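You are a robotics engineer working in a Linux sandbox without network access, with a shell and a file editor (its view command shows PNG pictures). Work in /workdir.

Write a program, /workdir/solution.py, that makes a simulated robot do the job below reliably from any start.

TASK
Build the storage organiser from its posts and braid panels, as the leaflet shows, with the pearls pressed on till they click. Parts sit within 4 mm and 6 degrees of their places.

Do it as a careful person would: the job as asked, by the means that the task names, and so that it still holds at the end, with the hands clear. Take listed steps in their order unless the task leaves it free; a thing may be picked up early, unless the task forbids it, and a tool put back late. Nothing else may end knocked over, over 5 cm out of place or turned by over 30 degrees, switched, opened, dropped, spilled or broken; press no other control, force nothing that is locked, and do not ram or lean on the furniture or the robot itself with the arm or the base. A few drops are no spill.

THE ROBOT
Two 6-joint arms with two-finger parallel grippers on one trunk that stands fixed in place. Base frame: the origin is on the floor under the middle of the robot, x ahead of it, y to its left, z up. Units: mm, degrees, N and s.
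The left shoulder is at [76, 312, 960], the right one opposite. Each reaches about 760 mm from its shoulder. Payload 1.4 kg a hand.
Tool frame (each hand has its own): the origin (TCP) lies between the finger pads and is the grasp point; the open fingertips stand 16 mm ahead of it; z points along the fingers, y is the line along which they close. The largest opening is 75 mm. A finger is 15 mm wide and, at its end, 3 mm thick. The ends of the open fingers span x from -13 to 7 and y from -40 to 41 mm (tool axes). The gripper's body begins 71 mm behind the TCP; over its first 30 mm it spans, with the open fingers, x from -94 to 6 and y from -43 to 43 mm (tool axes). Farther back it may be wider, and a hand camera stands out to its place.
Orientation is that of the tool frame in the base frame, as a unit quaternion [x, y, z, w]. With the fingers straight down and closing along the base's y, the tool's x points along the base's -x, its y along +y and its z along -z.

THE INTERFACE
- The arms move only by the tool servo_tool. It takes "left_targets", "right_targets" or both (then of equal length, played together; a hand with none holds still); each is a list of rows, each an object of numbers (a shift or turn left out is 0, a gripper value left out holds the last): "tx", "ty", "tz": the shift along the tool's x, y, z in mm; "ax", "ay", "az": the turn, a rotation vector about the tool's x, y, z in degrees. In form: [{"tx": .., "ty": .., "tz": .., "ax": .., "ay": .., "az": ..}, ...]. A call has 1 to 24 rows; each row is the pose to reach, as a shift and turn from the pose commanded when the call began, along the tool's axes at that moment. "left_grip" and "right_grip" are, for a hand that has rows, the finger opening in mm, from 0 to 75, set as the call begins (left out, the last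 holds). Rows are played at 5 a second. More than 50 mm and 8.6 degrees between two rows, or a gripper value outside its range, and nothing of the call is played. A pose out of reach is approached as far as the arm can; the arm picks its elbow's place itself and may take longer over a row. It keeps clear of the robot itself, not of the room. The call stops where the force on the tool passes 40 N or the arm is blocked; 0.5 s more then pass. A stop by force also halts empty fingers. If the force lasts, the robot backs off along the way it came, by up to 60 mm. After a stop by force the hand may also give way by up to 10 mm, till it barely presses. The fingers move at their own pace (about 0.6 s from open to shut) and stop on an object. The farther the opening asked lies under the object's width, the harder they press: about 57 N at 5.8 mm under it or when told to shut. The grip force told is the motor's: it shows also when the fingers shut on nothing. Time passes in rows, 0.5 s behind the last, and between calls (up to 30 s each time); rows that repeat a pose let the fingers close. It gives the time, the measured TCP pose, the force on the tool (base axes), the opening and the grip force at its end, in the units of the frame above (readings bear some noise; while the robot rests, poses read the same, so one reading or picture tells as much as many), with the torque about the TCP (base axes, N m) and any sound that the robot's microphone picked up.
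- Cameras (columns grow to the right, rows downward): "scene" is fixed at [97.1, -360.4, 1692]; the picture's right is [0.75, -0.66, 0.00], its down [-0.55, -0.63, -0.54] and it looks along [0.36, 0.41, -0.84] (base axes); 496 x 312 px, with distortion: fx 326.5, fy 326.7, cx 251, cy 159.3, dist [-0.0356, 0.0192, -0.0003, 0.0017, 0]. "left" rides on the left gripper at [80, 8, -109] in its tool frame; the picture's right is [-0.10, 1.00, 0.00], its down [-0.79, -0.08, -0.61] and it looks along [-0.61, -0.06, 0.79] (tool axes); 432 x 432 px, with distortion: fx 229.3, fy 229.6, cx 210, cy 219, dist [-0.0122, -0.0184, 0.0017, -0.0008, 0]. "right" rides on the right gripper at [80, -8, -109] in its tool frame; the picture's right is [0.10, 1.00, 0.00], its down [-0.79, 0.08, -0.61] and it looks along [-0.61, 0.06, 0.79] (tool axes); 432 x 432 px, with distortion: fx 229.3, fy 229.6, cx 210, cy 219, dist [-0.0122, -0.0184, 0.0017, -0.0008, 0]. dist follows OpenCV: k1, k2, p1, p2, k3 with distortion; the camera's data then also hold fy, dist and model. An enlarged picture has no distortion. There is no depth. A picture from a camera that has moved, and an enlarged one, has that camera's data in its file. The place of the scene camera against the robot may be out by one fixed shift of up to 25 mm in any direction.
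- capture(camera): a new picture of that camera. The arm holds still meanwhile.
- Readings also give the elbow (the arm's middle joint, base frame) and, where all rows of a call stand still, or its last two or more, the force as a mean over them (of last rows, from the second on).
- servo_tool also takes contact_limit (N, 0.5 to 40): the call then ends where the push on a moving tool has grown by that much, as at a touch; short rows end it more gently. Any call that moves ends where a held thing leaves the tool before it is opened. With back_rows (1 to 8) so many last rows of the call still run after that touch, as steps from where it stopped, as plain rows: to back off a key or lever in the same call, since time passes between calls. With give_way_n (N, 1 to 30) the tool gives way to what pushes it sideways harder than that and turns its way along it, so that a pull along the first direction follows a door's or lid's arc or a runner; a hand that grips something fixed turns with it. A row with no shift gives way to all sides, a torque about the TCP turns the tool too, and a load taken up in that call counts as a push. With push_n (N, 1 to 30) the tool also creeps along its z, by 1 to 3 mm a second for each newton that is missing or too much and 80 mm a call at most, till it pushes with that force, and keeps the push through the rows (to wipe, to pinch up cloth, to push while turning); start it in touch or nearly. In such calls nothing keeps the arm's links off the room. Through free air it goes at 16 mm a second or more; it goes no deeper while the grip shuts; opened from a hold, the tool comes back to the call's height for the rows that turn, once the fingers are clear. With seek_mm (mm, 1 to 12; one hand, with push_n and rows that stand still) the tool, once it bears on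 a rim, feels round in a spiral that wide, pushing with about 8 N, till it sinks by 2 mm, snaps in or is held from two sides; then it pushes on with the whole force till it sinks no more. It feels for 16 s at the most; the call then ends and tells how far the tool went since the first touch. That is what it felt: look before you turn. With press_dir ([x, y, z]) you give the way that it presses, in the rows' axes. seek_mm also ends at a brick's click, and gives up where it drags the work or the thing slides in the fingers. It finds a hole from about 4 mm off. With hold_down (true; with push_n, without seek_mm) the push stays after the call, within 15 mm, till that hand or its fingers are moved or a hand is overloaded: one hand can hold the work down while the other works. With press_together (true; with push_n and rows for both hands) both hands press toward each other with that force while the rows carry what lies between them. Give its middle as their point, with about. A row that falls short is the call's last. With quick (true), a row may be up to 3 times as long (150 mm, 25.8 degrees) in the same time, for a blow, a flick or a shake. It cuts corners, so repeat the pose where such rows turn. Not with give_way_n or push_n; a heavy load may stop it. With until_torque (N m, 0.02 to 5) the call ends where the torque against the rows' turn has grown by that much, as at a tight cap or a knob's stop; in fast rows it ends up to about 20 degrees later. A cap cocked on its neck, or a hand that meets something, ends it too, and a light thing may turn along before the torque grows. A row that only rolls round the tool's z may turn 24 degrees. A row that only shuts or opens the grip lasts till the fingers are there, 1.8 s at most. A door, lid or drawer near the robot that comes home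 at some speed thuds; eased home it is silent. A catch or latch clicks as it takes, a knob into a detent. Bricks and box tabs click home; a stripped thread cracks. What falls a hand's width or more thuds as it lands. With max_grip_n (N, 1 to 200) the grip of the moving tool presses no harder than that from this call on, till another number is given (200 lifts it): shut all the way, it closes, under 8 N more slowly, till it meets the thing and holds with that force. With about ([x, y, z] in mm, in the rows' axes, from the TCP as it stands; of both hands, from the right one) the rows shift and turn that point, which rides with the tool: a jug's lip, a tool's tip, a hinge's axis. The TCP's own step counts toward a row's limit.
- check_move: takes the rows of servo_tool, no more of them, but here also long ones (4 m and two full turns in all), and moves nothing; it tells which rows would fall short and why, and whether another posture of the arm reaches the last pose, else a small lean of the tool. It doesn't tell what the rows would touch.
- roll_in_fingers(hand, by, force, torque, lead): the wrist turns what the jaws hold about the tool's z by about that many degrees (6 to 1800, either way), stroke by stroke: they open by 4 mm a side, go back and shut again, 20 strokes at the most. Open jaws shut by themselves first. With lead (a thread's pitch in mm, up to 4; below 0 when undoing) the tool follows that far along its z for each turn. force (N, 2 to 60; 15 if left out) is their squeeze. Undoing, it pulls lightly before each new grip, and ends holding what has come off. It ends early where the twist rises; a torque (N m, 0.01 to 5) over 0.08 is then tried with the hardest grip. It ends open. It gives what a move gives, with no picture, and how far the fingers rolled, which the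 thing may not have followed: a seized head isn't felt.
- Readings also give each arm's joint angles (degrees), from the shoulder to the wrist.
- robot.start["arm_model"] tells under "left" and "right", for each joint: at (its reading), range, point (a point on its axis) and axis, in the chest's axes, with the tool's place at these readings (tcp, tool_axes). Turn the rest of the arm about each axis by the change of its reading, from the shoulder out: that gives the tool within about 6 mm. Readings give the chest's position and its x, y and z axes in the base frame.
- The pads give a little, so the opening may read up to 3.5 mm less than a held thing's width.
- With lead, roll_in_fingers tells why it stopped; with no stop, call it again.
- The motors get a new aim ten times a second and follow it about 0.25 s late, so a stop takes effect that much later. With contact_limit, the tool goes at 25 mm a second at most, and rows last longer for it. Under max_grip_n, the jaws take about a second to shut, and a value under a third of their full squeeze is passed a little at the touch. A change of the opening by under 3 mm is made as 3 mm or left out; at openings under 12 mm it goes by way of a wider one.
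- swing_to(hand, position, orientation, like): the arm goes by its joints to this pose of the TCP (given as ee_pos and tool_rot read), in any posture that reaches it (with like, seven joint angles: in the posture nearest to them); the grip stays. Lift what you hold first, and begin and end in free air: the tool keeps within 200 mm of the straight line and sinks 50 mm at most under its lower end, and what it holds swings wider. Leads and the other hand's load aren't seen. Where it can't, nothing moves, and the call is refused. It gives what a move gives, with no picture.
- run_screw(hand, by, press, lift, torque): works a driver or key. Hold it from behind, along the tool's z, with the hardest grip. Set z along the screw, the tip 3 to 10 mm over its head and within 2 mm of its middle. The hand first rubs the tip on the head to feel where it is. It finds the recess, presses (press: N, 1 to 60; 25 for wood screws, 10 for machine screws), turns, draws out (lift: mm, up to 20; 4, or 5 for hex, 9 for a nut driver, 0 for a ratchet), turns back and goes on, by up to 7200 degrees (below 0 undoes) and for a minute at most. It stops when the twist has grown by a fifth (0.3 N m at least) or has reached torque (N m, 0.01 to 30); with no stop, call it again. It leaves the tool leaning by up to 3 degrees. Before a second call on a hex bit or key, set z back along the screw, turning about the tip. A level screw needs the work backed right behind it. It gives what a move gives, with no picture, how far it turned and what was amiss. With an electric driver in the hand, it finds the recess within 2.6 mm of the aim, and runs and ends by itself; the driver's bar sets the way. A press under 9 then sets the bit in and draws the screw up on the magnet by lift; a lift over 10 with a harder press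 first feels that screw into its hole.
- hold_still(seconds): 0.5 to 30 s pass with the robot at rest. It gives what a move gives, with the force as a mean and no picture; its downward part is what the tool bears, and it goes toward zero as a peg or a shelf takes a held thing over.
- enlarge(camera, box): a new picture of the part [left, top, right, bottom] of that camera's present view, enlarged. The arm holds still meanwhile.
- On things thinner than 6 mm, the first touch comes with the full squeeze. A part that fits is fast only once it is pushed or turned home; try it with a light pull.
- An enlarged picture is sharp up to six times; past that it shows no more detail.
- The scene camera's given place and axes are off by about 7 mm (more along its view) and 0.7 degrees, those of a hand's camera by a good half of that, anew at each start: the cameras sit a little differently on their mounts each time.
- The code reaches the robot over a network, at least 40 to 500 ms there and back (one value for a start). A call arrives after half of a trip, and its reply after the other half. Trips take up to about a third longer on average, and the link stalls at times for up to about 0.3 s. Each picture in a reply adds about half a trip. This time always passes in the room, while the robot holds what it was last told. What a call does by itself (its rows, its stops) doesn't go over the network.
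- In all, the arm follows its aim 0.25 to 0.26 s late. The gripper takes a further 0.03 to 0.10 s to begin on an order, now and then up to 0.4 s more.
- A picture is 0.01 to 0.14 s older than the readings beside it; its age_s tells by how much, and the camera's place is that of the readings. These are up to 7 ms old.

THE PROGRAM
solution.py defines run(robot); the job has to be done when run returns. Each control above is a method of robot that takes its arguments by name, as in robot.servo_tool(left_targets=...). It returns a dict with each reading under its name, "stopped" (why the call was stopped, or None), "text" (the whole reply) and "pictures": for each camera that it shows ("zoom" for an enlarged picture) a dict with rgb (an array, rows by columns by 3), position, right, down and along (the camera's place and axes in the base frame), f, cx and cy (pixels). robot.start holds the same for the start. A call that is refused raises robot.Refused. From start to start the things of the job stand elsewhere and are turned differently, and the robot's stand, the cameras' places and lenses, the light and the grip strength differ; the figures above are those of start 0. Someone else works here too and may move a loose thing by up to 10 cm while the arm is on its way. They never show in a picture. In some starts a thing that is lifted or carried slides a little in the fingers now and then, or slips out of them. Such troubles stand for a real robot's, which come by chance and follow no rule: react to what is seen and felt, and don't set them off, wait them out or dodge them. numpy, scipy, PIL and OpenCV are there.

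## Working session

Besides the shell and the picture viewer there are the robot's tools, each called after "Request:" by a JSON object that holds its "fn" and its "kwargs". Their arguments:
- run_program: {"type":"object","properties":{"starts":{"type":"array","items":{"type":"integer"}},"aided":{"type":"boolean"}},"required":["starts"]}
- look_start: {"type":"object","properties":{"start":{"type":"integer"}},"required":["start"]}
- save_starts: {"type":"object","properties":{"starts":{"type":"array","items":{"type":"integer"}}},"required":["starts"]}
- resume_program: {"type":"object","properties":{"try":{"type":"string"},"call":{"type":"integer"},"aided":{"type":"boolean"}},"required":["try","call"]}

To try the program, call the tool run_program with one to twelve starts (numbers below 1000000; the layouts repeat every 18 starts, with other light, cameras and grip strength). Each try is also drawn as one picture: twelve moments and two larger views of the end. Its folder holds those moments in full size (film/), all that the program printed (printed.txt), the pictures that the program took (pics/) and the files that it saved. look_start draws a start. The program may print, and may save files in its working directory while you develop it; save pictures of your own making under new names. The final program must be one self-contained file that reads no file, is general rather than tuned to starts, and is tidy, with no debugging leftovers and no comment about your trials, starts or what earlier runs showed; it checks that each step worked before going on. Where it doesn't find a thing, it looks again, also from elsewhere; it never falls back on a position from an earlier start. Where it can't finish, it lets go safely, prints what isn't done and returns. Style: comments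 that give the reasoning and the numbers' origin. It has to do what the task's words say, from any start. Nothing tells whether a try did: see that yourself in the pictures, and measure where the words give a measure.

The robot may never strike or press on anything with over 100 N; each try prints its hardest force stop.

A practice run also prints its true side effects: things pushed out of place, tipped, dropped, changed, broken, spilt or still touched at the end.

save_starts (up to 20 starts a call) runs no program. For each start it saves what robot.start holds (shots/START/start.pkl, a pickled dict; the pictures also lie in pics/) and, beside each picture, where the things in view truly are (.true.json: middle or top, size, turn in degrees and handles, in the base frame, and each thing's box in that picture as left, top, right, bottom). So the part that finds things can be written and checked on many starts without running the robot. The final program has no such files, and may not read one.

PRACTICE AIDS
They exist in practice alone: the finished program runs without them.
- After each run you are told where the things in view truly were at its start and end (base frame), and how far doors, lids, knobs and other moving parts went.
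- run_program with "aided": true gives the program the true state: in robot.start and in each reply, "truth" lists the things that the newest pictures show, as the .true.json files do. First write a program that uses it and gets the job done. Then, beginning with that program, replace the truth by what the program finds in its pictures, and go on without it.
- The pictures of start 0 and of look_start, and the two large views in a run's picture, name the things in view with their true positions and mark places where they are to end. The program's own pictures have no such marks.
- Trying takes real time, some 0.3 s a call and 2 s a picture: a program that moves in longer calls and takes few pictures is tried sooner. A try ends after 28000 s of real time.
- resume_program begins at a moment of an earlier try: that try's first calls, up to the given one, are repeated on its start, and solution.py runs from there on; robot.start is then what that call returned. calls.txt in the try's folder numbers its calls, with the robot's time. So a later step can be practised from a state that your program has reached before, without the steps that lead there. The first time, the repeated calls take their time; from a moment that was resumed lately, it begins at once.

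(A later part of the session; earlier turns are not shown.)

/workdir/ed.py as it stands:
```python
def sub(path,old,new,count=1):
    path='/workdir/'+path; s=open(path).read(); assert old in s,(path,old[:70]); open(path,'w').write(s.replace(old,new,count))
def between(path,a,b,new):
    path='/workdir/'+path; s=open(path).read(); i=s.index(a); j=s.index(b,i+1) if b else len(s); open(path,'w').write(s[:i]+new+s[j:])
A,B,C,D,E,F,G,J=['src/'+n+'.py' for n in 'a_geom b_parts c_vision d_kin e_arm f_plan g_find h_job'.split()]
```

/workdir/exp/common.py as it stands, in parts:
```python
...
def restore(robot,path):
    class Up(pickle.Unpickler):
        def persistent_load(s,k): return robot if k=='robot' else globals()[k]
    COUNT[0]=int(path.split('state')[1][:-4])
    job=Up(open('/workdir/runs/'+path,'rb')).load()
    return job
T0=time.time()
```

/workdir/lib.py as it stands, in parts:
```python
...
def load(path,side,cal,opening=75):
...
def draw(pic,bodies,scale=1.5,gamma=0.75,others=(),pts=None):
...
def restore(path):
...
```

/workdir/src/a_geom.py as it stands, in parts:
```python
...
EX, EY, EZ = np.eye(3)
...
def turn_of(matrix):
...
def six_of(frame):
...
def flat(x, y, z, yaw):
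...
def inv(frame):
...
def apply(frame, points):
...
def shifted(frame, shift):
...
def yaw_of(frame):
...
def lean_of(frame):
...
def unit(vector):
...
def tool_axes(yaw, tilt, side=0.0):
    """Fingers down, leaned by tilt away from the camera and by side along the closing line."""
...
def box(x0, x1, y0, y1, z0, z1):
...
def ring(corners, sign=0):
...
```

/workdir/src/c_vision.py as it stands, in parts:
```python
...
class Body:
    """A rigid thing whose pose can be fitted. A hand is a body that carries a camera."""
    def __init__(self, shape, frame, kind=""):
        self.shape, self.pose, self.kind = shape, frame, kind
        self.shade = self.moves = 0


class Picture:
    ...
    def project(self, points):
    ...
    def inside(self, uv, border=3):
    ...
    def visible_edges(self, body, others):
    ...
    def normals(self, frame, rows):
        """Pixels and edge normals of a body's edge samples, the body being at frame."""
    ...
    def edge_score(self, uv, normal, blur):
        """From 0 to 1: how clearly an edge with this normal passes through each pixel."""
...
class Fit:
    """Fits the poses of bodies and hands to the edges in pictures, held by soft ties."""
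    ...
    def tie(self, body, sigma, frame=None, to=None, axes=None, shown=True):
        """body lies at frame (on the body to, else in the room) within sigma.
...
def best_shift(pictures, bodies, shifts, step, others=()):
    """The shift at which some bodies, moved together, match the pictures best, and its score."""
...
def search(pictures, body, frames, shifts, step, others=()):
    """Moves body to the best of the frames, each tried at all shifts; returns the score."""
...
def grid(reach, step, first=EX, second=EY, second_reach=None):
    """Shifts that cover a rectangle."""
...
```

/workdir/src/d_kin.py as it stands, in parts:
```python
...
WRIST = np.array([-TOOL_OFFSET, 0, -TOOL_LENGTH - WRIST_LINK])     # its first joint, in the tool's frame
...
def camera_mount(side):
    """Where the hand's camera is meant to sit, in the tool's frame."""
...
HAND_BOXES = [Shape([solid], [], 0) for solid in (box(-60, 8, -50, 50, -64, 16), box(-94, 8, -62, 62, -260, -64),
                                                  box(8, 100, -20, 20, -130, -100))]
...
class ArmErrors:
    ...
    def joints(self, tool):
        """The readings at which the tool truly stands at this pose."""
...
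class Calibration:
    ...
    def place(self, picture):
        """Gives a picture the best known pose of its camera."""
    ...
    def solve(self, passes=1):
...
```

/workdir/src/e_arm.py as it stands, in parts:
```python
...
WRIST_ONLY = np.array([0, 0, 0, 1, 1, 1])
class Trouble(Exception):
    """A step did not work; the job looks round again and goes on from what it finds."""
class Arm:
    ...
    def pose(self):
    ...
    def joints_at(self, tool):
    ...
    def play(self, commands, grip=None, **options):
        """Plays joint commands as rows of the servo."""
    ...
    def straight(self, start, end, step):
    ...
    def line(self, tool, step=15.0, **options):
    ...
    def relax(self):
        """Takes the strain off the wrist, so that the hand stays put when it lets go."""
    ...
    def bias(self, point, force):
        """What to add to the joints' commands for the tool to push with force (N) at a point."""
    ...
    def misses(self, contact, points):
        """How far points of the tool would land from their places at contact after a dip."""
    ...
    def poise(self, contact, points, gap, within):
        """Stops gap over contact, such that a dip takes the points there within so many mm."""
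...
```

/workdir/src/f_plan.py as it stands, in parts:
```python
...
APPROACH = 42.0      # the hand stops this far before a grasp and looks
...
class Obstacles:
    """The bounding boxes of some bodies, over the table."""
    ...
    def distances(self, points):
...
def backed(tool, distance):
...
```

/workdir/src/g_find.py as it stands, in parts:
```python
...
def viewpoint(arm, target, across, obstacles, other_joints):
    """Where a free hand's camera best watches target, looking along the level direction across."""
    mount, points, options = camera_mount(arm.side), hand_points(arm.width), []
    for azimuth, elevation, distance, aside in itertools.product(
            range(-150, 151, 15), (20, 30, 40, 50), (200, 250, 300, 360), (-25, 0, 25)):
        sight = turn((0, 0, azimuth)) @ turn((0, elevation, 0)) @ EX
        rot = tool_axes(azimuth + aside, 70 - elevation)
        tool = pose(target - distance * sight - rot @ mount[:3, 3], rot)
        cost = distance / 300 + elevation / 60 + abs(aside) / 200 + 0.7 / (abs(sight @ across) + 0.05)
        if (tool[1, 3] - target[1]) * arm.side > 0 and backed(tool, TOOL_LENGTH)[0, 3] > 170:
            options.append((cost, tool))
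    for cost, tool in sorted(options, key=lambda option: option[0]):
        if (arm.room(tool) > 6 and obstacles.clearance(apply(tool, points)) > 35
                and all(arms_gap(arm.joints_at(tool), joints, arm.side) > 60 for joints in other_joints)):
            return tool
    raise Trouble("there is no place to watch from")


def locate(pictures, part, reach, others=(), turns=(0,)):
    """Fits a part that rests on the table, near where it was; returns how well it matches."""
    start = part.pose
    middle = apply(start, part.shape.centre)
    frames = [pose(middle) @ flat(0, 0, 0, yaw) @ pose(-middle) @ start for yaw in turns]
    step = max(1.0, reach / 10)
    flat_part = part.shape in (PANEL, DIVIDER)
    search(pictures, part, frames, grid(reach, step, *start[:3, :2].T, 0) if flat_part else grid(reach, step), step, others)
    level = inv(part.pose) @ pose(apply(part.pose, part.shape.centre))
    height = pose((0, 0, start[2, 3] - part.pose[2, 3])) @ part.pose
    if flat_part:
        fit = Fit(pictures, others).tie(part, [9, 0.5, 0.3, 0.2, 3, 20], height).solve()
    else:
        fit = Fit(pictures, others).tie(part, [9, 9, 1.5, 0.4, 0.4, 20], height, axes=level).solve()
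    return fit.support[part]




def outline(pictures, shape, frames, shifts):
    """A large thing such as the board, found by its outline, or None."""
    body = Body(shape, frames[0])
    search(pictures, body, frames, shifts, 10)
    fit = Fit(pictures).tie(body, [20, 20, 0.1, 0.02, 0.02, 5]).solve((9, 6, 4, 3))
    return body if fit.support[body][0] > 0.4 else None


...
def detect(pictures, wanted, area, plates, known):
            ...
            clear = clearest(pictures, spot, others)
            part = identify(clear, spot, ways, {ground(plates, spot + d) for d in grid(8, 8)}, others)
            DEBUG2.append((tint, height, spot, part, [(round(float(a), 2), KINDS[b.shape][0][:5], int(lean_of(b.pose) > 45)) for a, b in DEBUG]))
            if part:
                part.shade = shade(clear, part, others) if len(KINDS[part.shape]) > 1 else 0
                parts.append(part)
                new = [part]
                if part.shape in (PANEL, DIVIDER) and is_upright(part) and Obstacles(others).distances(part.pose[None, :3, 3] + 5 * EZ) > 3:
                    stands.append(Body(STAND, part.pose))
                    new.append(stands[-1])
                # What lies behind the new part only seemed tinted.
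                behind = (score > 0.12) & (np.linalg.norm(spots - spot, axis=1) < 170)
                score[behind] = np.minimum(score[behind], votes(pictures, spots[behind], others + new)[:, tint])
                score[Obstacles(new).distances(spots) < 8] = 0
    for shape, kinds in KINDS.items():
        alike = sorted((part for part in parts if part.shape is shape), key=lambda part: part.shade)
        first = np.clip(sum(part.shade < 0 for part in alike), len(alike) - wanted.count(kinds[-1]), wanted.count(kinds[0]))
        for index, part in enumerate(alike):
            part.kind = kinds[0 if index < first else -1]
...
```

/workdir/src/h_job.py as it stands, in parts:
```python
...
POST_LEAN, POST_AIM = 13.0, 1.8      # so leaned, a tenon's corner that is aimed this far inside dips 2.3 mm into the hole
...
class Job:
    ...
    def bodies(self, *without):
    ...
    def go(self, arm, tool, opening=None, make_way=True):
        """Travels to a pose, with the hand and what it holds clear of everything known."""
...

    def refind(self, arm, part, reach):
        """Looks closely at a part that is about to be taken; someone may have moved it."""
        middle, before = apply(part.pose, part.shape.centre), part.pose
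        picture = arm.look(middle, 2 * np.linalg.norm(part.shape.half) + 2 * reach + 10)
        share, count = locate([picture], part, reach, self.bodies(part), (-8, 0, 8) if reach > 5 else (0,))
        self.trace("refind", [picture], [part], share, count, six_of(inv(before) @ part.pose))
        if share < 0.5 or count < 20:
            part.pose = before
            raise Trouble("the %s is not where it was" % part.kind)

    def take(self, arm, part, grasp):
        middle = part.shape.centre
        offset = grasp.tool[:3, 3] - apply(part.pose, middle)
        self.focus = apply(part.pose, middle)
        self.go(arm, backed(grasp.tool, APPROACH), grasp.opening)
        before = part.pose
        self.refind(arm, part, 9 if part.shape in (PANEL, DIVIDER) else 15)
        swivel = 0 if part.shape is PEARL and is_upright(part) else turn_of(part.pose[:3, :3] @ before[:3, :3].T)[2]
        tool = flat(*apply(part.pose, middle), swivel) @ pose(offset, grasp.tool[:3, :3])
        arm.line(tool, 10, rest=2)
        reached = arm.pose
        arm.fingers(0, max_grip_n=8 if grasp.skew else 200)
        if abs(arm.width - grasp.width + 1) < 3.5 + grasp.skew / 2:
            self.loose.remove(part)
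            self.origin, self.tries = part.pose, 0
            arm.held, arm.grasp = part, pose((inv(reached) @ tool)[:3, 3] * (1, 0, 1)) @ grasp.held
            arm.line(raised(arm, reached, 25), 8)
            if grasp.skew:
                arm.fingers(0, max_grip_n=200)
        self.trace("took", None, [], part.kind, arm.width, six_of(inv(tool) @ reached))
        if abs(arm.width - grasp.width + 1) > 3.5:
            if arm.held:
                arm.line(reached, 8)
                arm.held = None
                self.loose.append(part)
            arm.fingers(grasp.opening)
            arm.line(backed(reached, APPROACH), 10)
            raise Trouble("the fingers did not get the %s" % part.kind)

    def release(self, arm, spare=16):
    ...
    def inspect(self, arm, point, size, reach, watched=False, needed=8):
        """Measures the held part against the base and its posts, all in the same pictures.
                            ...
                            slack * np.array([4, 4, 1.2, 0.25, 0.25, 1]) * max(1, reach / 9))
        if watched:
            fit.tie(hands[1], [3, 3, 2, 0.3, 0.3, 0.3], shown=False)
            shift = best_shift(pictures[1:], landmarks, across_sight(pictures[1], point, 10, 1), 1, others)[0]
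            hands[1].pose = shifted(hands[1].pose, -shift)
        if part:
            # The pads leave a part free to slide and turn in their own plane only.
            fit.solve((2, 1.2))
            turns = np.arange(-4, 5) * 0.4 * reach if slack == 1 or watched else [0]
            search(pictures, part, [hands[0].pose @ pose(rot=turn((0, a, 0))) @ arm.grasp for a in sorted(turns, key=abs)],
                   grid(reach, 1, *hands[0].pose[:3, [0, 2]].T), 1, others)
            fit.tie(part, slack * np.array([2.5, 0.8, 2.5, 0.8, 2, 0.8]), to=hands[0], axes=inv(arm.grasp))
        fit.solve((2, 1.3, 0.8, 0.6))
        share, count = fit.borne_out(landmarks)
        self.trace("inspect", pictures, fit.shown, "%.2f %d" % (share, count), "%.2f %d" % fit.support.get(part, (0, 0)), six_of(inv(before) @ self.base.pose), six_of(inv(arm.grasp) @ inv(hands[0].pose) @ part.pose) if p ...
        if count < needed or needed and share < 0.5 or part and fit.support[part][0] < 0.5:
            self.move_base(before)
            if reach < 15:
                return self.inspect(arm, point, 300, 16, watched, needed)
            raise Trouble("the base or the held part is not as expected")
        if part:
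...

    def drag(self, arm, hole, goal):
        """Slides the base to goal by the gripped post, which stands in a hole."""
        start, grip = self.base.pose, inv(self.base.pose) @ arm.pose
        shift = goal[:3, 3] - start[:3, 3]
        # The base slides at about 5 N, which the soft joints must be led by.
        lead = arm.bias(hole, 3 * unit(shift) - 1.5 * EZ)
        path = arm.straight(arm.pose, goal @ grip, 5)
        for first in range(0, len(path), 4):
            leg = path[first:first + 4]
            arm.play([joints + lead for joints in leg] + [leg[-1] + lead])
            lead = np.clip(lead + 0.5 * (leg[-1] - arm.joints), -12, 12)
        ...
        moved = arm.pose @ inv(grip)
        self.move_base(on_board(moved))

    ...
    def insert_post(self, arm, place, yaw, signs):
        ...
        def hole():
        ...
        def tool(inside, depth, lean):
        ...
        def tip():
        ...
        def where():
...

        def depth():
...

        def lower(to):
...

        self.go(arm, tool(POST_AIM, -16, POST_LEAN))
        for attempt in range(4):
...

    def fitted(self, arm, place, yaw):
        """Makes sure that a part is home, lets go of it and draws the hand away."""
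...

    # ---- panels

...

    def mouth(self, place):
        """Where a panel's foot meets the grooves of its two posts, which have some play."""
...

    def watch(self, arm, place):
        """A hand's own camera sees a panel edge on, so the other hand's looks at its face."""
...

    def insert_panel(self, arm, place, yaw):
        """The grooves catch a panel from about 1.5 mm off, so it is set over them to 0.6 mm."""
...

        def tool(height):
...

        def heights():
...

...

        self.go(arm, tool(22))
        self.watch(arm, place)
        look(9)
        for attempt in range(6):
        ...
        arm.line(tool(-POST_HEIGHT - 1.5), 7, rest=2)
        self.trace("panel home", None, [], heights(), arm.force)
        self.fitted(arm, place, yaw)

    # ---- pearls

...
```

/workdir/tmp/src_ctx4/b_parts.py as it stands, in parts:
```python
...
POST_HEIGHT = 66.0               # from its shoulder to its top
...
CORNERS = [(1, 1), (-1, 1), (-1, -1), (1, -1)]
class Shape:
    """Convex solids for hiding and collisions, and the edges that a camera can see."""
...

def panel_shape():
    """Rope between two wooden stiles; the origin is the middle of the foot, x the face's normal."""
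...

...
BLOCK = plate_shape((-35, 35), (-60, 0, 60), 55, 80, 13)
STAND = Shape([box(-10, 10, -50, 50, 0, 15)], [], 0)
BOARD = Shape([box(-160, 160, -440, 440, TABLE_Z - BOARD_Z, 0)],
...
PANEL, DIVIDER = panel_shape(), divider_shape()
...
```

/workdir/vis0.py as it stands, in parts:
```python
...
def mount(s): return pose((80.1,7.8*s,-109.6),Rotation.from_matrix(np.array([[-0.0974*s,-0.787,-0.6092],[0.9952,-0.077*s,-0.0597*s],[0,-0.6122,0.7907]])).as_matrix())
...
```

View /workdir/tmp/m.png

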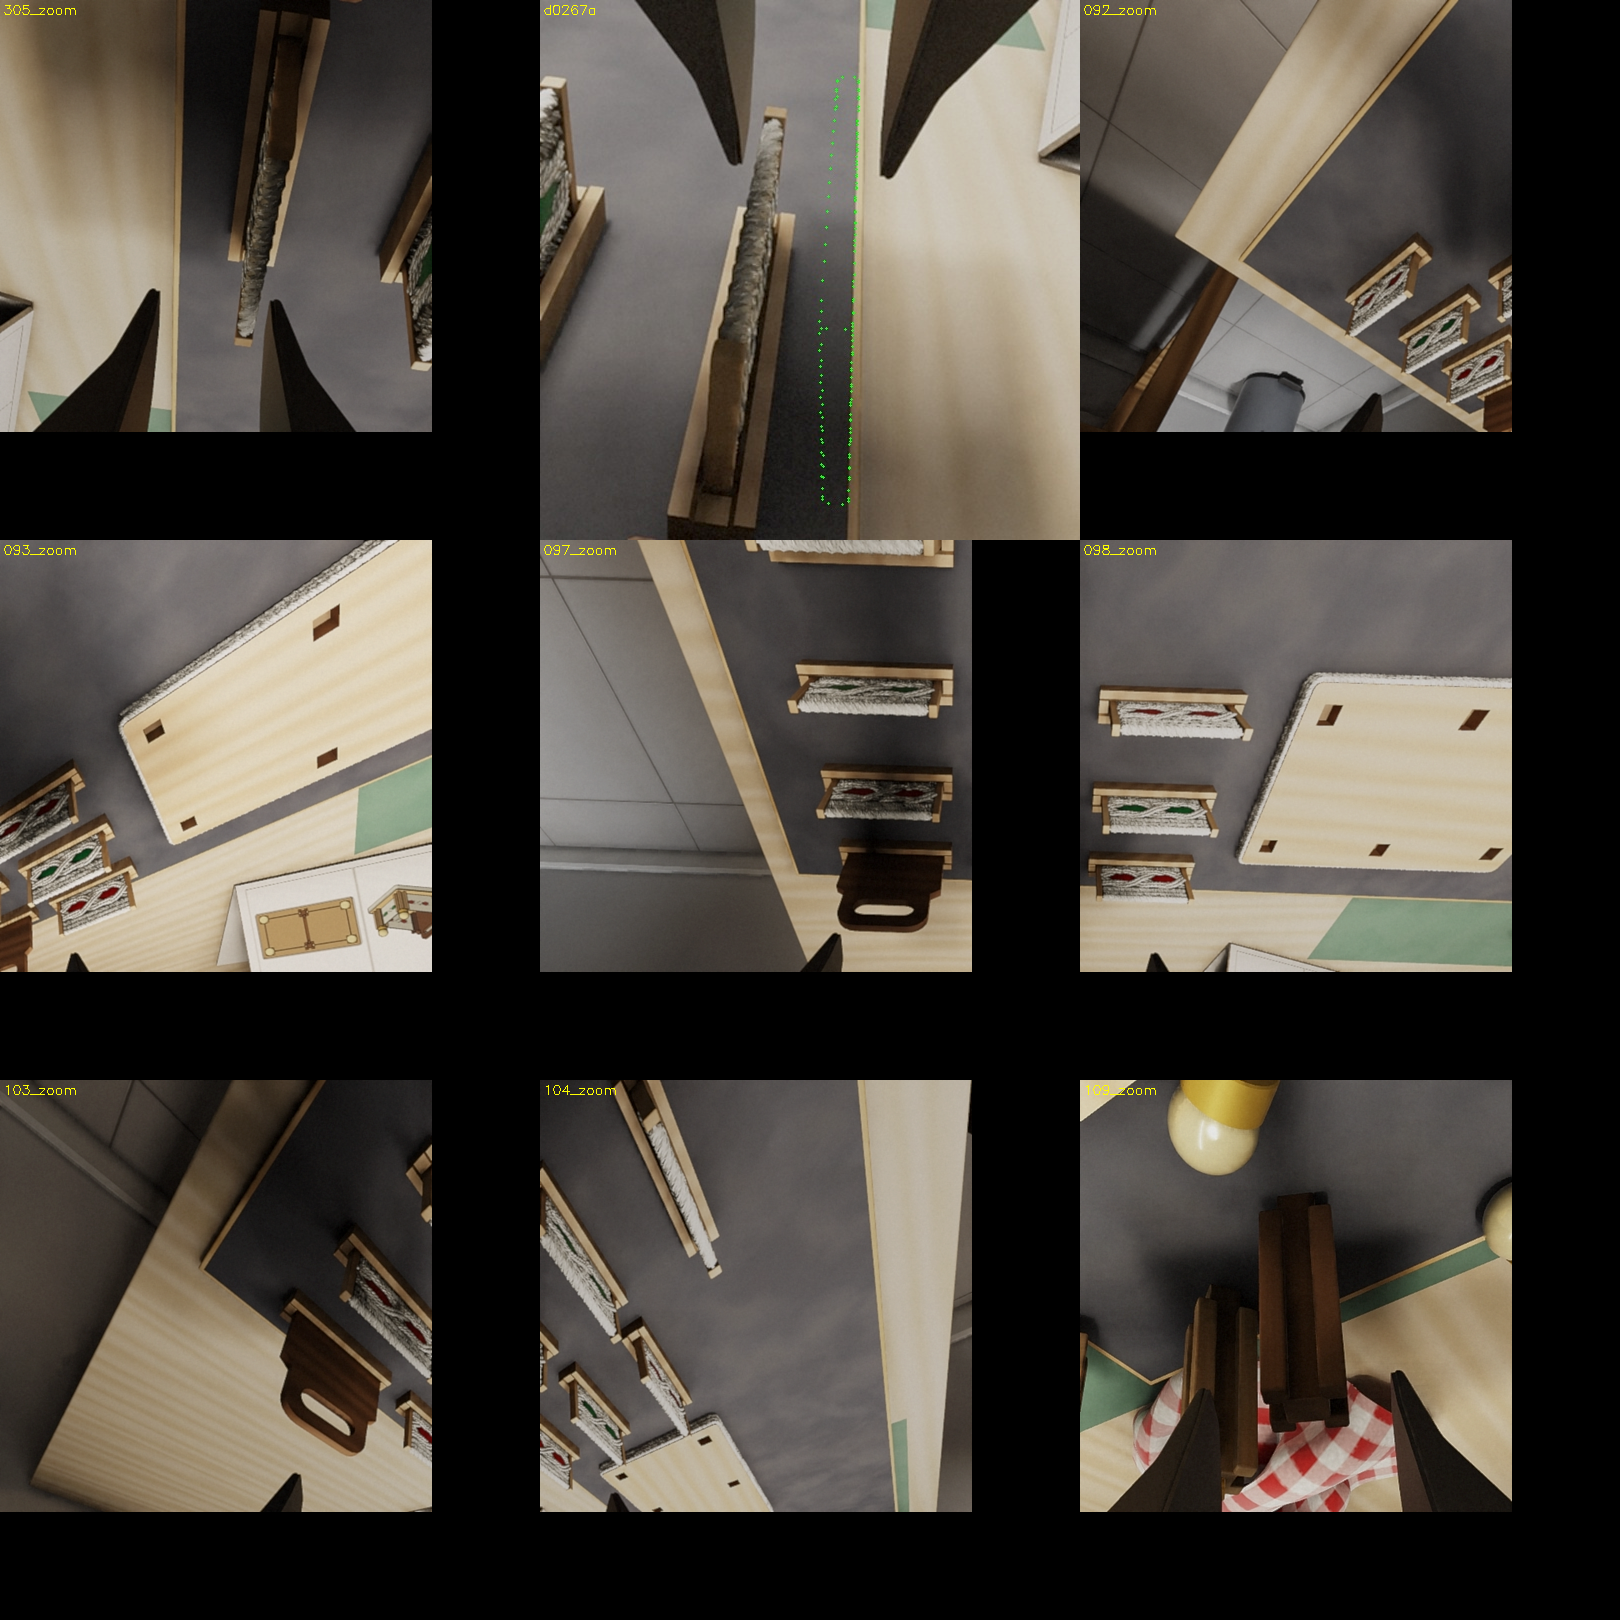

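```bash
cd /workdir && cat > tmp/st1.py <<'E'
from lib import *
from scipy.optimize import minimize
cv2.setNumThreads(1)
job=restore('024_start0/state90.pkl'); cal=job.calibration
pics=[load('runs/024_start0/pics/%s_zoom.png'%n,-1,cal) for n in ('097','098','103','093','104','087','086')]
def stand(o,i,L,h):
    seg=[]
    for s in (-1,1):
        seg+=ring([(s*i,-L,h),(s*o,-L,h),(s*o,L,h),(s*i,L,h)])
        seg+=[((s*o,y,0),(s*o,y,h)) for y in (-L,L)]+[((s*o,-L,0),(s*o,L,0))]
    return Shape([box(s*i,s*o,-L,L,0,h) for s in (-1,1)],seg,4)
panels=[p for p in job.loose if p.shape in (PANEL,DIVIDER)]
stands=[b for b in job.fixtures if b.shape is STAND]
def score(d,show=False):
    sh=stand(*d); tot=0; ims=[]
    for p in pics[:5]:
        bs=[]
        for s in stands:
            b=Body(sh,s.pose)
            if not p.inside(p.project(s.pose[:3,3])): continue
            bs.append(b)
            f=Fit([p],panels).tie(b,[5,5,1,.3,.3,2]).solve((3,2,1))
            rows=p.visible_edges(b,panels)
            if len(rows):
                uv,n=p.normals(b.pose,rows); tot+=p.edge_score(uv,n,0.5).mean()
        if show: ims.append(draw(p,bs,2,others=panels))
    if show: cv2.imwrite('tmp/m.png',np.hstack(ims[:2]))
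    return tot
d=np.array([10,4,52,12.]); best=score(d); print(d,best)
for st in (2,1,.5):
  for rep in range(2):
    for k in range(4):
        for s in (-st,st):
            e=d.copy(); e[k]+=s; v=score(e)
            if v>best: best,d=v,e
  print(d,best)
score(d,True)
E
timeout 250 python3 tmp/st1.py
```

```text
[10.  4. 52. 12.] 10.294499161413285
[10.  0. 50. 14.] 11.480213610734618
[10.  0. 51. 14.] 11.625214832954551
[10.  -0.5 51.5 14.5] 11.686330577859575
```

View /workdir/tmp/m.png

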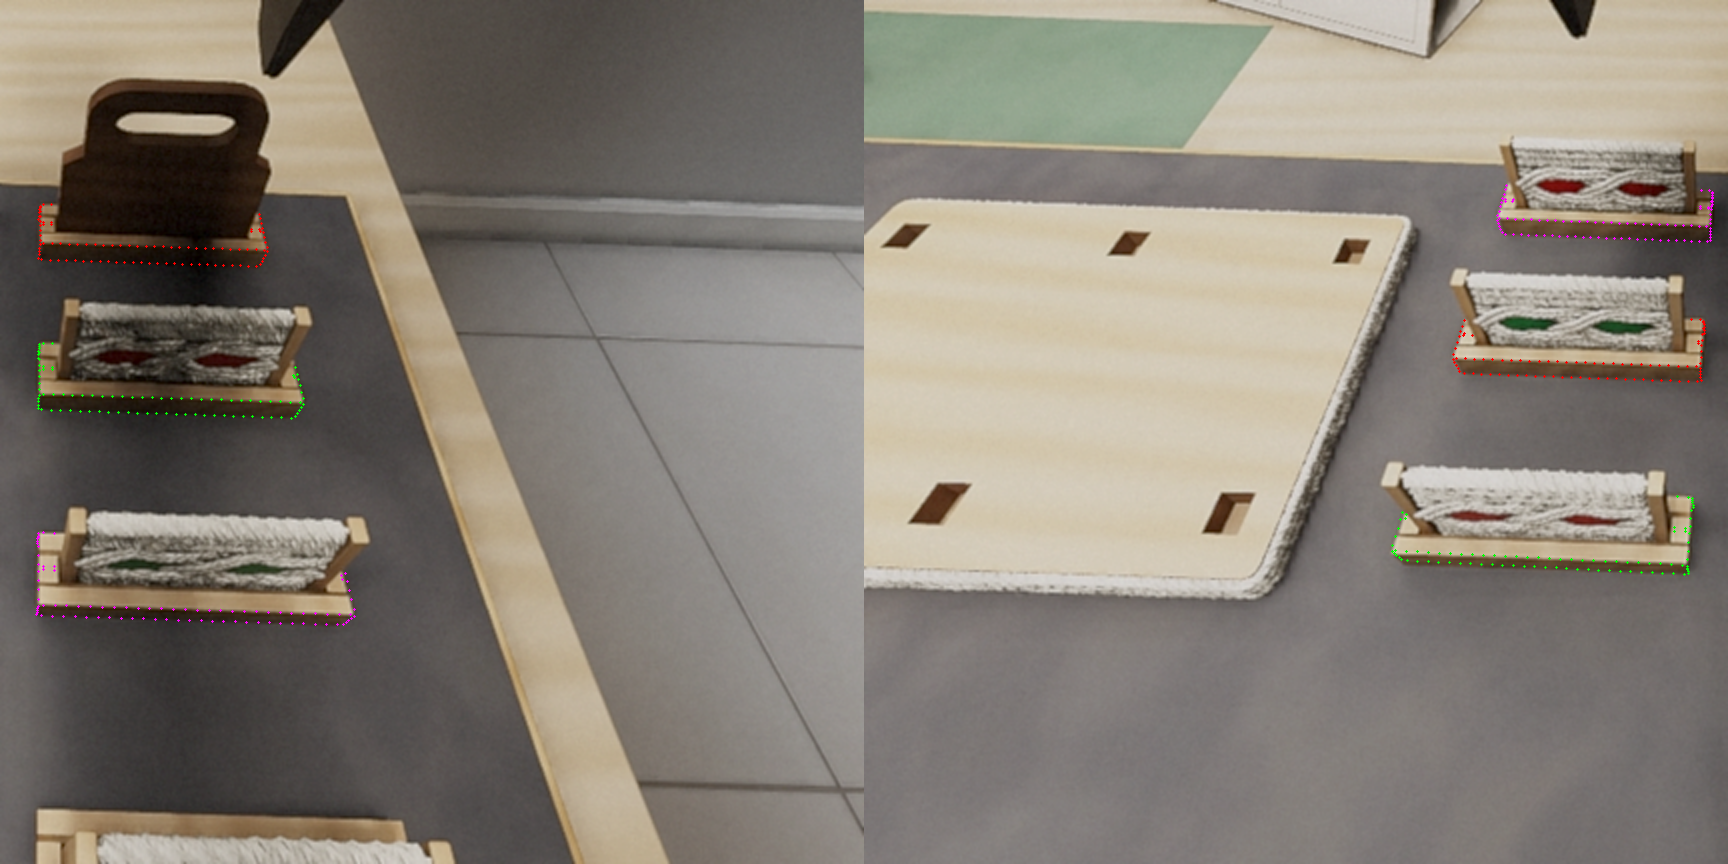

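```bash
cd /workdir && python3 - <<'E'
from ed import *
sub(B,'STAND = Shape([box(-10, 10, -50, 50, 0, 15)], [], 0)','STAND = block_shape(10, 51.5, 14.5)')
sub(B,'def panel_shape():','''def block_shape(half_x, half_y, height):
    low, high = ([(half_x * sx, half_y * sy, z) for sx, sy in CORNERS] for z in (0, height))
    return Shape([box(-half_x, half_x, -half_y, half_y, 0, height)], ring(low) + ring(high) + list(zip(low, high)), 4.0)


def panel_shape():''')
sub(C,'''        self.shade = self.moves = 0
''','''        self.shade = self.moves = 0
        self.stand = None        # for a panel or the divider, the stand that holds it upright
''')
between(G,'def locate(','def outline(','''def locate(pictures, part, reach, others=(), turns=(0,)):
    """Fits a part that rests on the table, near where it was; returns how well it matches."""
    start = part.pose
    middle = apply(start, part.shape.centre)
    frames = [pose(middle) @ flat(0, 0, 0, yaw) @ pose(-middle) @ start for yaw in turns]
    step = max(1.0, reach / 10)
    search(pictures, part, frames, grid(reach, step), step, others)
    level = inv(part.pose) @ pose(apply(part.pose, part.shape.centre))
    return Fit(pictures, others).tie(part, [9, 9, 1.5, 0.4, 0.4, 20], axes=level).solve().support[part]


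def locate_in_stand(pictures, part, reach, others=()):
    """Seen edge on, a panel is little more than a line, so it is fitted together with its stand."""
    stand = part.stand
    shifts = grid(reach, 1, *stand.pose[:3, :2].T, 4)
    shift = best_shift(pictures, [part, stand], shifts, 1, [*others, part])[0]
    part.pose, stand.pose = shifted(part.pose, shift), shifted(stand.pose, shift)
    fit = Fit(pictures, others).tie(stand, [5, 3, 0.5, 0.2, 0.2, 3])
    return fit.tie(part, [0.7, 1, 0.3, 0.2, 2, 0.7], np.eye(4), to=stand).solve().support[part]


''')
sub(G,'''                    stands.append(Body(STAND, part.pose))
                    new.append(stands[-1])
''','''                    part.stand = Body(STAND, flat(*part.pose[:3, 3], yaw_of(part.pose)))
                    stands.append(part.stand)
                    new.append(part.stand)
                    locate_in_stand(clear, part, 6, others)
''')
sub(J,'''        share, count = locate([picture], part, reach, self.bodies(part), (-8, 0, 8) if reach > 5 else (0,))
''','''        if part.stand:
            share, count = locate_in_stand([picture], part, 11, self.bodies(part, part.stand))
        else:
            share, count = locate([picture], part, reach, self.bodies(part), (-8, 0, 8))
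''')
sub(J,'self.refind(arm, part, 9 if part.shape in (PANEL, DIVIDER) else 15)','self.refind(arm, part)')
sub(J,'''    def refind(self, arm, part, reach):''','''    def refind(self, arm, part, reach=15):''')
# inspect
sub(J,'''            turns = np.arange(-4, 5) * 0.4 * reach if slack == 1 or watched else [0]
''','''            turns = np.arange(-4, 5) * 0.4 * reach if reach >= 15 or watched else [0]
''')
sub(J,'''            fit.tie(part, slack * np.array([2.5, 0.8, 2.5, 0.8, 2, 0.8]), to=hands[0], axes=inv(arm.grasp))
''','''            fit.tie(part, slack * np.array([2.5, 0.8, 2.5, 0.8, 2, 0.8]) * max(1, reach / 8) ** 2, arm.grasp,
                    to=hands[0], axes=inv(arm.grasp))
''')
# watcher
between(J,'    def watch(self, arm, place):','    def insert_panel(','')
sub(J,'''    def drag(self, arm, hole, goal):''','''    def watch(self, arm, target, depth):
        """One camera tells little along its line of sight, so the other hand's looks across that line.

        It leaves the working hand room to come down by depth.
        """
        other, tools = self.other(arm), [shifted(arm.pose, -share * depth * EZ) for share in (0, 0.5, 1)]
        sight = target - apply(arm.pose, self.calibration.mount[arm.side][:3, 3])
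        obstacles = Obstacles(self.bodies() + [Body(shape, tools[0]) for shape in HAND_BOXES[1:]])
        self.go(other, viewpoint(other, target, unit(np.cross(EZ, sight)), obstacles, list(map(arm.joints_at, tools))),
                75, make_way=False)

    def drag(self, arm, hole, goal):''')
sub(J,'''        self.watch(arm, place)
''','''        self.watch(arm, self.mouth(place)[:3, 3], 90)
''')
sub(G,'''            options.append((cost, tool))
''','''            hidden = obstacles.distances(target - np.outer(range(24, 150, 8), sight)).min() < 4
            options.append((cost + 0.6 * hidden, tool))
''')
# post
between(J,"        self.go(arm, tool(POST_AIM, -16, POST_LEAN))","    def fitted(",'''        def wrist_push(sideways, down):
            return arm.bias(hole()[:3, 3], hole()[:3, :3] @ (*(sideways * np.array(signs)), -down)) * WRIST_ONLY

        self.go(arm, tool(POST_AIM, -16, POST_LEAN))
        steep, watched = np.hypot(*apply(inv(arm.grasp), WRIST)[:2]) > 100, False
        for attempt in range(4):
            if (steep or attempt) and not watched:
                self.watch(arm, apply(hole(), 10 * EZ), 30)
                watched = True
            for gap, size, reach in ((7, 220, 7), (4, 70, 2))[attempt == 2:]:
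                arm.poise(tool(POST_AIM, 0, POST_LEAN), tip(), gap, 2.5)
                self.inspect(arm, apply(hole(), 8 * EZ), size, reach, watched)
            if np.abs(arm.misses(tool(POST_AIM, 0, POST_LEAN), tip())[0, :2]).max() > 1:
                arm.poise(tool(POST_AIM, 0, POST_LEAN), tip(), 3, 1)
            log = [where()]
            # The corner dips in without bearing on the rim, where friction would hold it.
            lower(1.9)
            log += [where(), arm.force[2]]
            if depth() < 1.2:
                lower(1.9)
                log += [where()]
            # The soft wrist draws it into the hole's corner, and keeps it there while the post is set upright.
            push = wrist_push(1.5, 1.7)
            arm.play([np.where(WRIST_ONLY, arm.joints + share * push, arm.command) for share in (0.5, 1, 1)])
            log += ["side", where()]
            lower(4.5)
            log += ["down", where(), arm.force[2]]
            if depth() > 1.5:
                push = wrist_push(1, 1.7)
                arm.play([arm.joints_at(tool(0, 4.5 + 2.5 * t, POST_LEAN * (1 - t))) + push
                          for t in (0.15, 0.3, 0.45, 0.6, 0.8, 1, 1)])
                log += ["up", where()]
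            if depth() > 3.5:
                push = wrist_push(0, 4)
                arm.play([arm.joints_at(tool(0, d, 0)) + push for d in (9, 12, 15, 15.5, 15.5)])
                log += ["home", where(), arm.force[2]]
            self.trace("post", None, [], apply(inv(arm.grasp), WRIST)[:2] * signs, *log)
            if depth() > 9.5:
                return self.fitted(arm, place, yaw, watched)
            arm.line(shifted(arm.pose, (12 + depth()) * EZ), 6)
        raise Trouble("the post does not go into its hole")

''')
between(J,"    def fitted(","    # ---- panels",'''    def fitted(self, arm, place, yaw, watched=False):
        """Lets go of a part that is home, and draws the hand away. A post is looked at first."""
        part, frame = arm.held, place.frame @ flat(0, 0, 0, yaw)
        arm.relax()
        if place in self.steps[0]:
            self.inspect(arm, apply(self.base.pose @ frame, 30 * EZ), 200, 3, watched, needed=0)
            error = six_of(inv(self.base.pose @ frame) @ part.pose)
            self.trace("seated", None, [], error)
            if np.abs(error[:3]).max() > 3.5 or np.abs(error[3:]).max() > 8:
                raise Trouble("the %s does not sit in its place" % part.kind)
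        self.release(arm)
        part.pose, place.part = self.base.pose @ frame, part
        arm.line(backed(arm.pose, APPROACH), 12)

''')
sub(J,'''        self.trace("panel home", None, [], heights(), arm.force)
''','''        self.trace("panel home", None, [], heights(), arm.force)
        if heights().max() > 3 - POST_HEIGHT:
            raise Trouble("the %s sticks in its grooves" % place.kind)
''')
sub('exp/common.py','''    return job
T0''','''    for a in job.arms: a.home=pose((300, 400 * a.side, 1000), tool_axes(0, 0))
    return job
T0''')
E
cat > tmp/st2.py <<'E'
from lib import *
job=restore('024_start0/state263.pkl'); cal=job.calibration
p=load('runs/024_start0/pics/305_zoom.png',-1,cal,28)
part=min(job.loose,key=lambda b:np.linalg.norm(b.pose[:2,3]-(582,-209)))
st=min([b for b in job.fixtures if b.shape is STAND],key=lambda b:np.linalg.norm(b.pose[:2,3]-(582,-209)))
p0=part.pose
for d in (-9,-4,0,4):
    part.pose=shifted(p0,(d,2,0)); st.pose=flat(*part.pose[:3,3],yaw_of(part.pose)); part.stand=st
    print(locate_in_stand([p],part,11,job.bodies(part,st)),six_of(inv(p0)@part.pose),st.pose[:3,3])
cv2.imwrite('tmp/m.png',draw(p,[part,st],1.5))
E
timeout 100 python3 tmp/st2.py; cat tmp/v5.py
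```

```text
(np.float64(0.46956521739130436), 54) [-14.74   5.57   0.66   0.04  -0.53  -0.48] [ 567.03 -203.63  747.18]
(np.float64(0.4), 46) [-14.8    5.65   0.7    0.03  -0.44  -0.51] [ 567.03 -203.62  747.2 ]
(np.float64(0.5928571428571429), 83) [10.14  5.7  -0.45 -0.09 -1.67 -0.33] [ 593.65 -203.61  747.23]
(np.float64(0.6142857142857143), 86) [10.12  2.59 -0.47 -0.09 -1.66 -0.32] [ 593.42 -206.57  747.21]
from lib import *
import sys,time
cv2.setNumThreads(1)
for s in map(int,sys.argv[1:]):
    job,W,Z=surveyed(s); b=job.base.pose; t0=time.time()
    board=outline(W,BOARD,[b@flat(0,0,-16,y) for y in (0,-3,3)],grid(100,10))
    leaf=outline(W,LEAFLET,[b@flat(230,0,-19,y)@pose(rot=turn((0,30,0))) for y in range(-18,19,6)],grid(70,10,second_reach=220))
    print(s,six_of(inv(b)@board.pose).round(1),six_of(inv(b)@leaf.pose).round(1),round(time.time()-t0)); board.pose[2,3]=BOARD_Z
    plates=[board,job.base]+job.fixtures; known=plates[1:]+[leaf]; DEBUG2.clear()
    parts,stands=detect(W+Z,[p.kind for p in job.places],apply(b,grid(280,4,second_reach=470)),plates,known)
    T=truth(s); off=b[:3,3]-[t['centre'] for t in T if 'base' in t['name']][0]; off[2]=0
    out=[]
    for p in parts:
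        c=apply(p.pose,p.shape.centre)-off; t=min(T,key=lambda t:np.linalg.norm(t['centre']-c)); e=c-t['centre']
        ok=np.linalg.norm(e)<25
        if not ok and p.kind=='pearl': out.append('pearl?%s'%c.round().astype(int).tolist()); continue
        bad=not ok or np.abs(e).max()>3.5 or (t['tilt']>45)!=(lean_of(p.pose)>45) or ('corner' in t['name'])!=(p.kind=='light post')
        out.append('%s%.1f'%(p.kind[0],p.shade)+(' BAD%s'%e.round().tolist() if bad else '')+(' yaw %d/%d'%(t['yaw'],np.degrees(np.arctan2(p.pose[1,2],p.pose[0,2]))) if t['tilt']>45 else ''))
    print('  ',len(parts),len(stands),'time',round(time.time()-t0),'tries',len(DEBUG2),out)
    print('   low',sorted(max(d[4])[0] for d in DEBUG2 if d[3])[:4],'fails',sorted([max(d[4]) for d in DEBUG2 if not d[3] and d[4]])[::-1][:4])
    job.loose=parts; job.fixtures+=[board,leaf]+stands; job.board=board; dump(job,'021_start%d/job2.pkl'%s)
```

View /workdir/tmp/m.png

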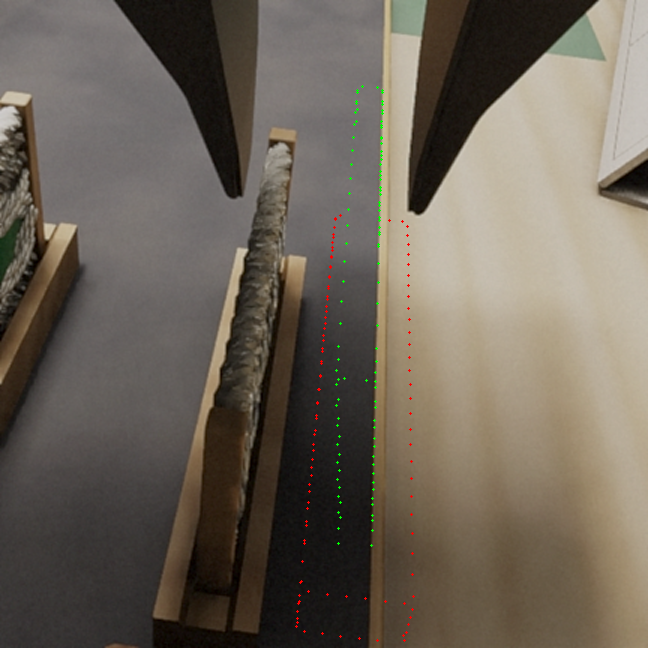

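```bash
cd /workdir && cat > tmp/st3.py <<'E'
from lib import *
job=restore('024_start0/state263.pkl'); cal=job.calibration
p=load('runs/024_start0/pics/305_zoom.png',-1,cal,28)
print(p.joints, six_of(inv(p.read)@p.camera), p.hand.pose[:3,3])
for b in job.loose+job.fixtures+[job.base]: print(b.kind,b.pose[:3,3],round(yaw_of(b.pose),1),round(lean_of(b.pose),1))
bs=[b for b in job.loose if b.shape is PANEL]+[job.board]+[Body(STAND,b.pose) for b in job.fixtures if b.shape is STAND]
cv2.imwrite('tmp/m.png',draw(p,bs+[Body(p.hand.shape.outline,p.hand.pose)],1.5))
print(cal.errors[-1].values)
print(open('runs/024_start0/pics/305_zoom.json').read())
E
timeout 100 python3 tmp/st3.py; sed -n 262,272p runs/024_start0/calls.txt | cut -c1-200
```

```text
[  8.69  63.75  38.2   71.96  74.32 -80.85] [  1.49 -13.18  -2.18  -1.54   2.1    2.01] [ 581.89 -221.92  836.08]
pearl [489.94 340.94 759.13] 28.3 87.8
pearl [323.75 336.84 758.4 ] -43.3 88.2
pearl [439.64 447.34 757.15] -72.8 88.5
red panel [ 517.07 -334.27  747.15] -0.1 0.5
divider [ 584.49 -333.85  748.52] 0.7 2.4
red panel [ 386.66 -334.84  747.17] 0.1 0.4
green panel [ 452.84 -333.79  747.18] 0.1 1.8
pearl [656.43 250.46 739.92] -43.2 0.6
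red panel [ 453.18 -209.02  747.16] -0.1 2.0
green panel [ 516.33 -209.47  747.15] -0.1 0.7
red panel [ 583.79 -209.1   747.19] 0.4 2.8
 [536.09 251.06 762.  ] -0.1 0.0
 [458.55   2.51 747.13] -0.1 0.4
 [750.67 124.95 745.17] -15.6 30.3
 [ 517.07 -334.27  747.15] -0.1 0.5
 [ 584.49 -333.85  748.52] 0.7 2.4
 [ 386.66 -334.84  747.17] 0.1 0.4
 [ 452.84 -333.79  747.18] 0.1 1.8
 [ 453.18 -209.02  747.16] -0.1 2.0
 [ 516.33 -209.47  747.15] -0.1 0.7
 [ 583.79 -209.1   747.19] 0.4 2.8
 [368.69  22.99 764.16] -1.1 0.2
[-0.64  0.4   0.57  2.26 -2.27 -1.   11.79 -0.18  1.92 -0.51 -0.23 -0.02  2.08 -0.31 -1.14 -0.1  -0.21  0.01  0.07 -0.08  0.66]
{"position": [583.9, -325.0, 922.3], "right": [-0.9918, -0.0911, -0.0892], "down": [-0.1256, 0.5821, 0.8034], "along": [-0.0213, 0.808, -0.5888], "f": 561.7, "cx": 235.5, "cy": 343.2, "age_s": 0.032}
262 409.5 s servo_tool
263 411.2 s servo_tool
264 415.7 s servo_tool
265 417.6 s servo_tool
266 419.1 s servo_tool
267 419.3 s enlarge
268 421.6 s servo_tool
269 423.6 s servo_tool
270 425.1 s servo_tool
271 426.4 s servo_tool
272 430.6 s servo_tool
```

View /workdir/tmp/m.png

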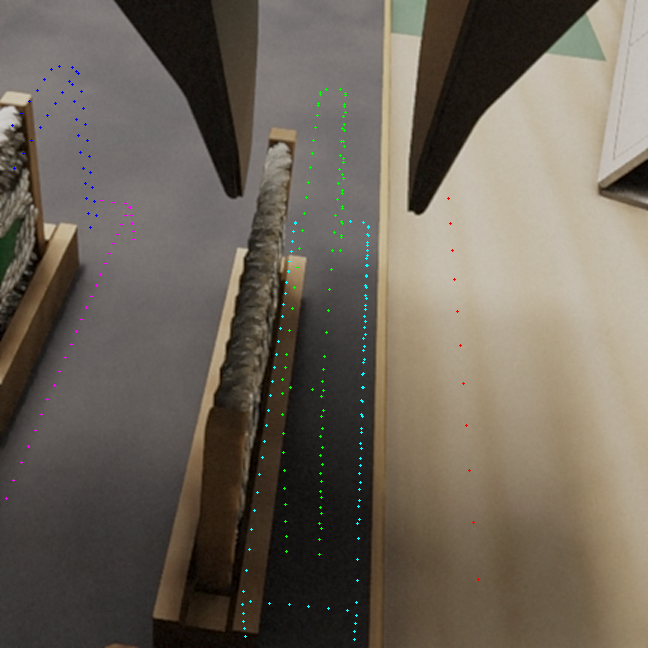

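```bash
cd /workdir && cat > tmp/st4.py <<'E'
from lib import *
job=restore('024_start0/state263.pkl'); cal=job.calibration
p=load('runs/024_start0/pics/305_zoom.png',-1,cal,28)
bs=[b for b in job.loose if b.shape is PANEL and b.pose[1,3]>-250 and b.pose[0,3]>500]
bs+=[Body(STAND,flat(*b.pose[:3,3],0)) for b in bs]
for b in bs: b.pose=flat(*b.pose[:3,3],0)
bs+=[job.board]
h0=p.hand.pose
sh,sc=best_shift([p],bs,np.vstack([grid(24,1.5)+z*EZ for z in (-4,0,4)]),1.5,bs); print(sh,sc)
p.hand.pose=shifted(h0,-sh)
f=Fit([p]).tie(p.hand,[20]*3+[8]*3,shown=False)
for b in bs: f.tie(b,[1,1,.3,.2,.5,.3])
f.solve((4,3,2,1.3,1)); print([f.support[b] for b in bs])
print('tool frame',six_of(inv(h0)@p.hand.pose),'room',p.hand.pose[:3,3]-h0[:3,3],turn_of(p.hand.pose[:3,:3]@h0[:3,:3].T))
print('joints',cal.errors[-1].joints(p.hand.pose)-p.joints)
cv2.imwrite('tmp/m.png',draw(p,bs+[Body(p.hand.shape.outline,p.hand.pose)],1.5))
E
timeout 100 python3 tmp/st4.py
```

```text
[-13.5  -6.   -4. ] 0.334978874998997
[(np.float64(0.7297297297297297), 27), (np.float64(0.671875), 86), (np.float64(0.9090909090909091), 20), (np.float64(0.9726027397260274), 71), (np.float64(0.52), 13)]
tool frame [ -2.65 -10.53 -14.8    4.01  -0.94  -1.11] room [10.45 -1.96 14.97] [ 0.97 -4.16 -0.16]
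joints [-0.52 -3.72  4.05 -4.5  -0.42 -0.29]
```

View /workdir/tmp/m.png

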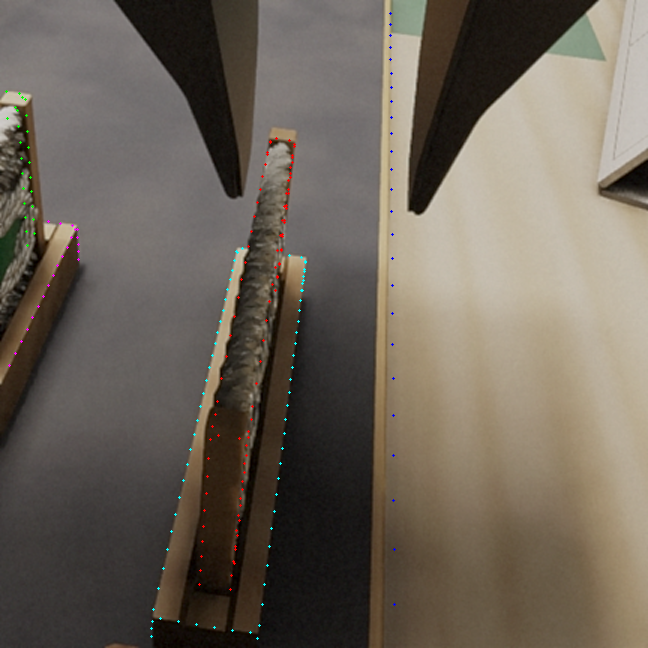

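```bash
cd /workdir && cat > tmp/st5.py <<'E'
from lib import *
job=restore('024_start0/state263.pkl'); cal=job.calibration
ims=[]
for n,w in (('305',28),('316',5.5),('102_right',75)):
    p=load('runs/024_start0/pics/%s.png'%(n if '_' in n else n+'_zoom'),-1,cal,w)
    print(n,p.joints,p.focal,p.centre)
    ims.append(draw(p,[],1.3,pts=apply(p.hand.pose,p.hand.shape.outline.straight[:,:3])))
cv2.imwrite('tmp/m.png',np.hstack(ims))
print(six_of(inv(camera_mount(-1))@cal.mount[-1]))
for s,j,*_ in cal.sightings:
    if s<0: print(j.round())
E
timeout 100 python3 tmp/st5.py
```

```text
305 [  8.69  63.75  38.2   71.96  74.32 -80.85] [561.7 561.7] [235.5 343.2]
316 [ 37.75  36.85  72.51  58.25  76.19 -49.27] [455.3 455.3] [238.4 353.8]
102_right [-10.46  23.81  75.19  65.56  74.26 -51.49] [229.3 229.6] [210. 219.]
[ 5.96 -3.61 -0.28  0.21  0.04 -0.24]
[ 35.  12.  89.  62. 101.  33.]
[ 28.  -7. 103.  54.  85. -12.]
[ 15.  17.  82.  57.  79. -50.]
[ 47.  17.  88.  56. 113.  67.]
[ 37.  33.  56.  79.  90. -15.]
[ 42.  -0. 117.  31. 112.  20.]
[ 14. -16. 110.  68.  95.  13.]
[-12.  -8. 107.  66.  74. -53.]
[ 28.   3.  96.  70. 113.  71.]
[ 4. 30. 63. 72. 94.  8.]
[-10.  24.  75.  66.  74. -51.]
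[ 35.  12.  89.  62. 101.  33.]
[ 28.  -7. 103.  54.  85. -12.]
[ 15.  17.  82.  57.  79. -50.]
[ 47.  17.  88.  56. 113.  67.]
[ 37.  33.  56.  79.  90. -15.]
[ 42.  -0. 117.  31. 112.  20.]
[ 14. -16. 110.  68.  95.  13.]
[-10.  24.  75.  66.  74. -51.]
```

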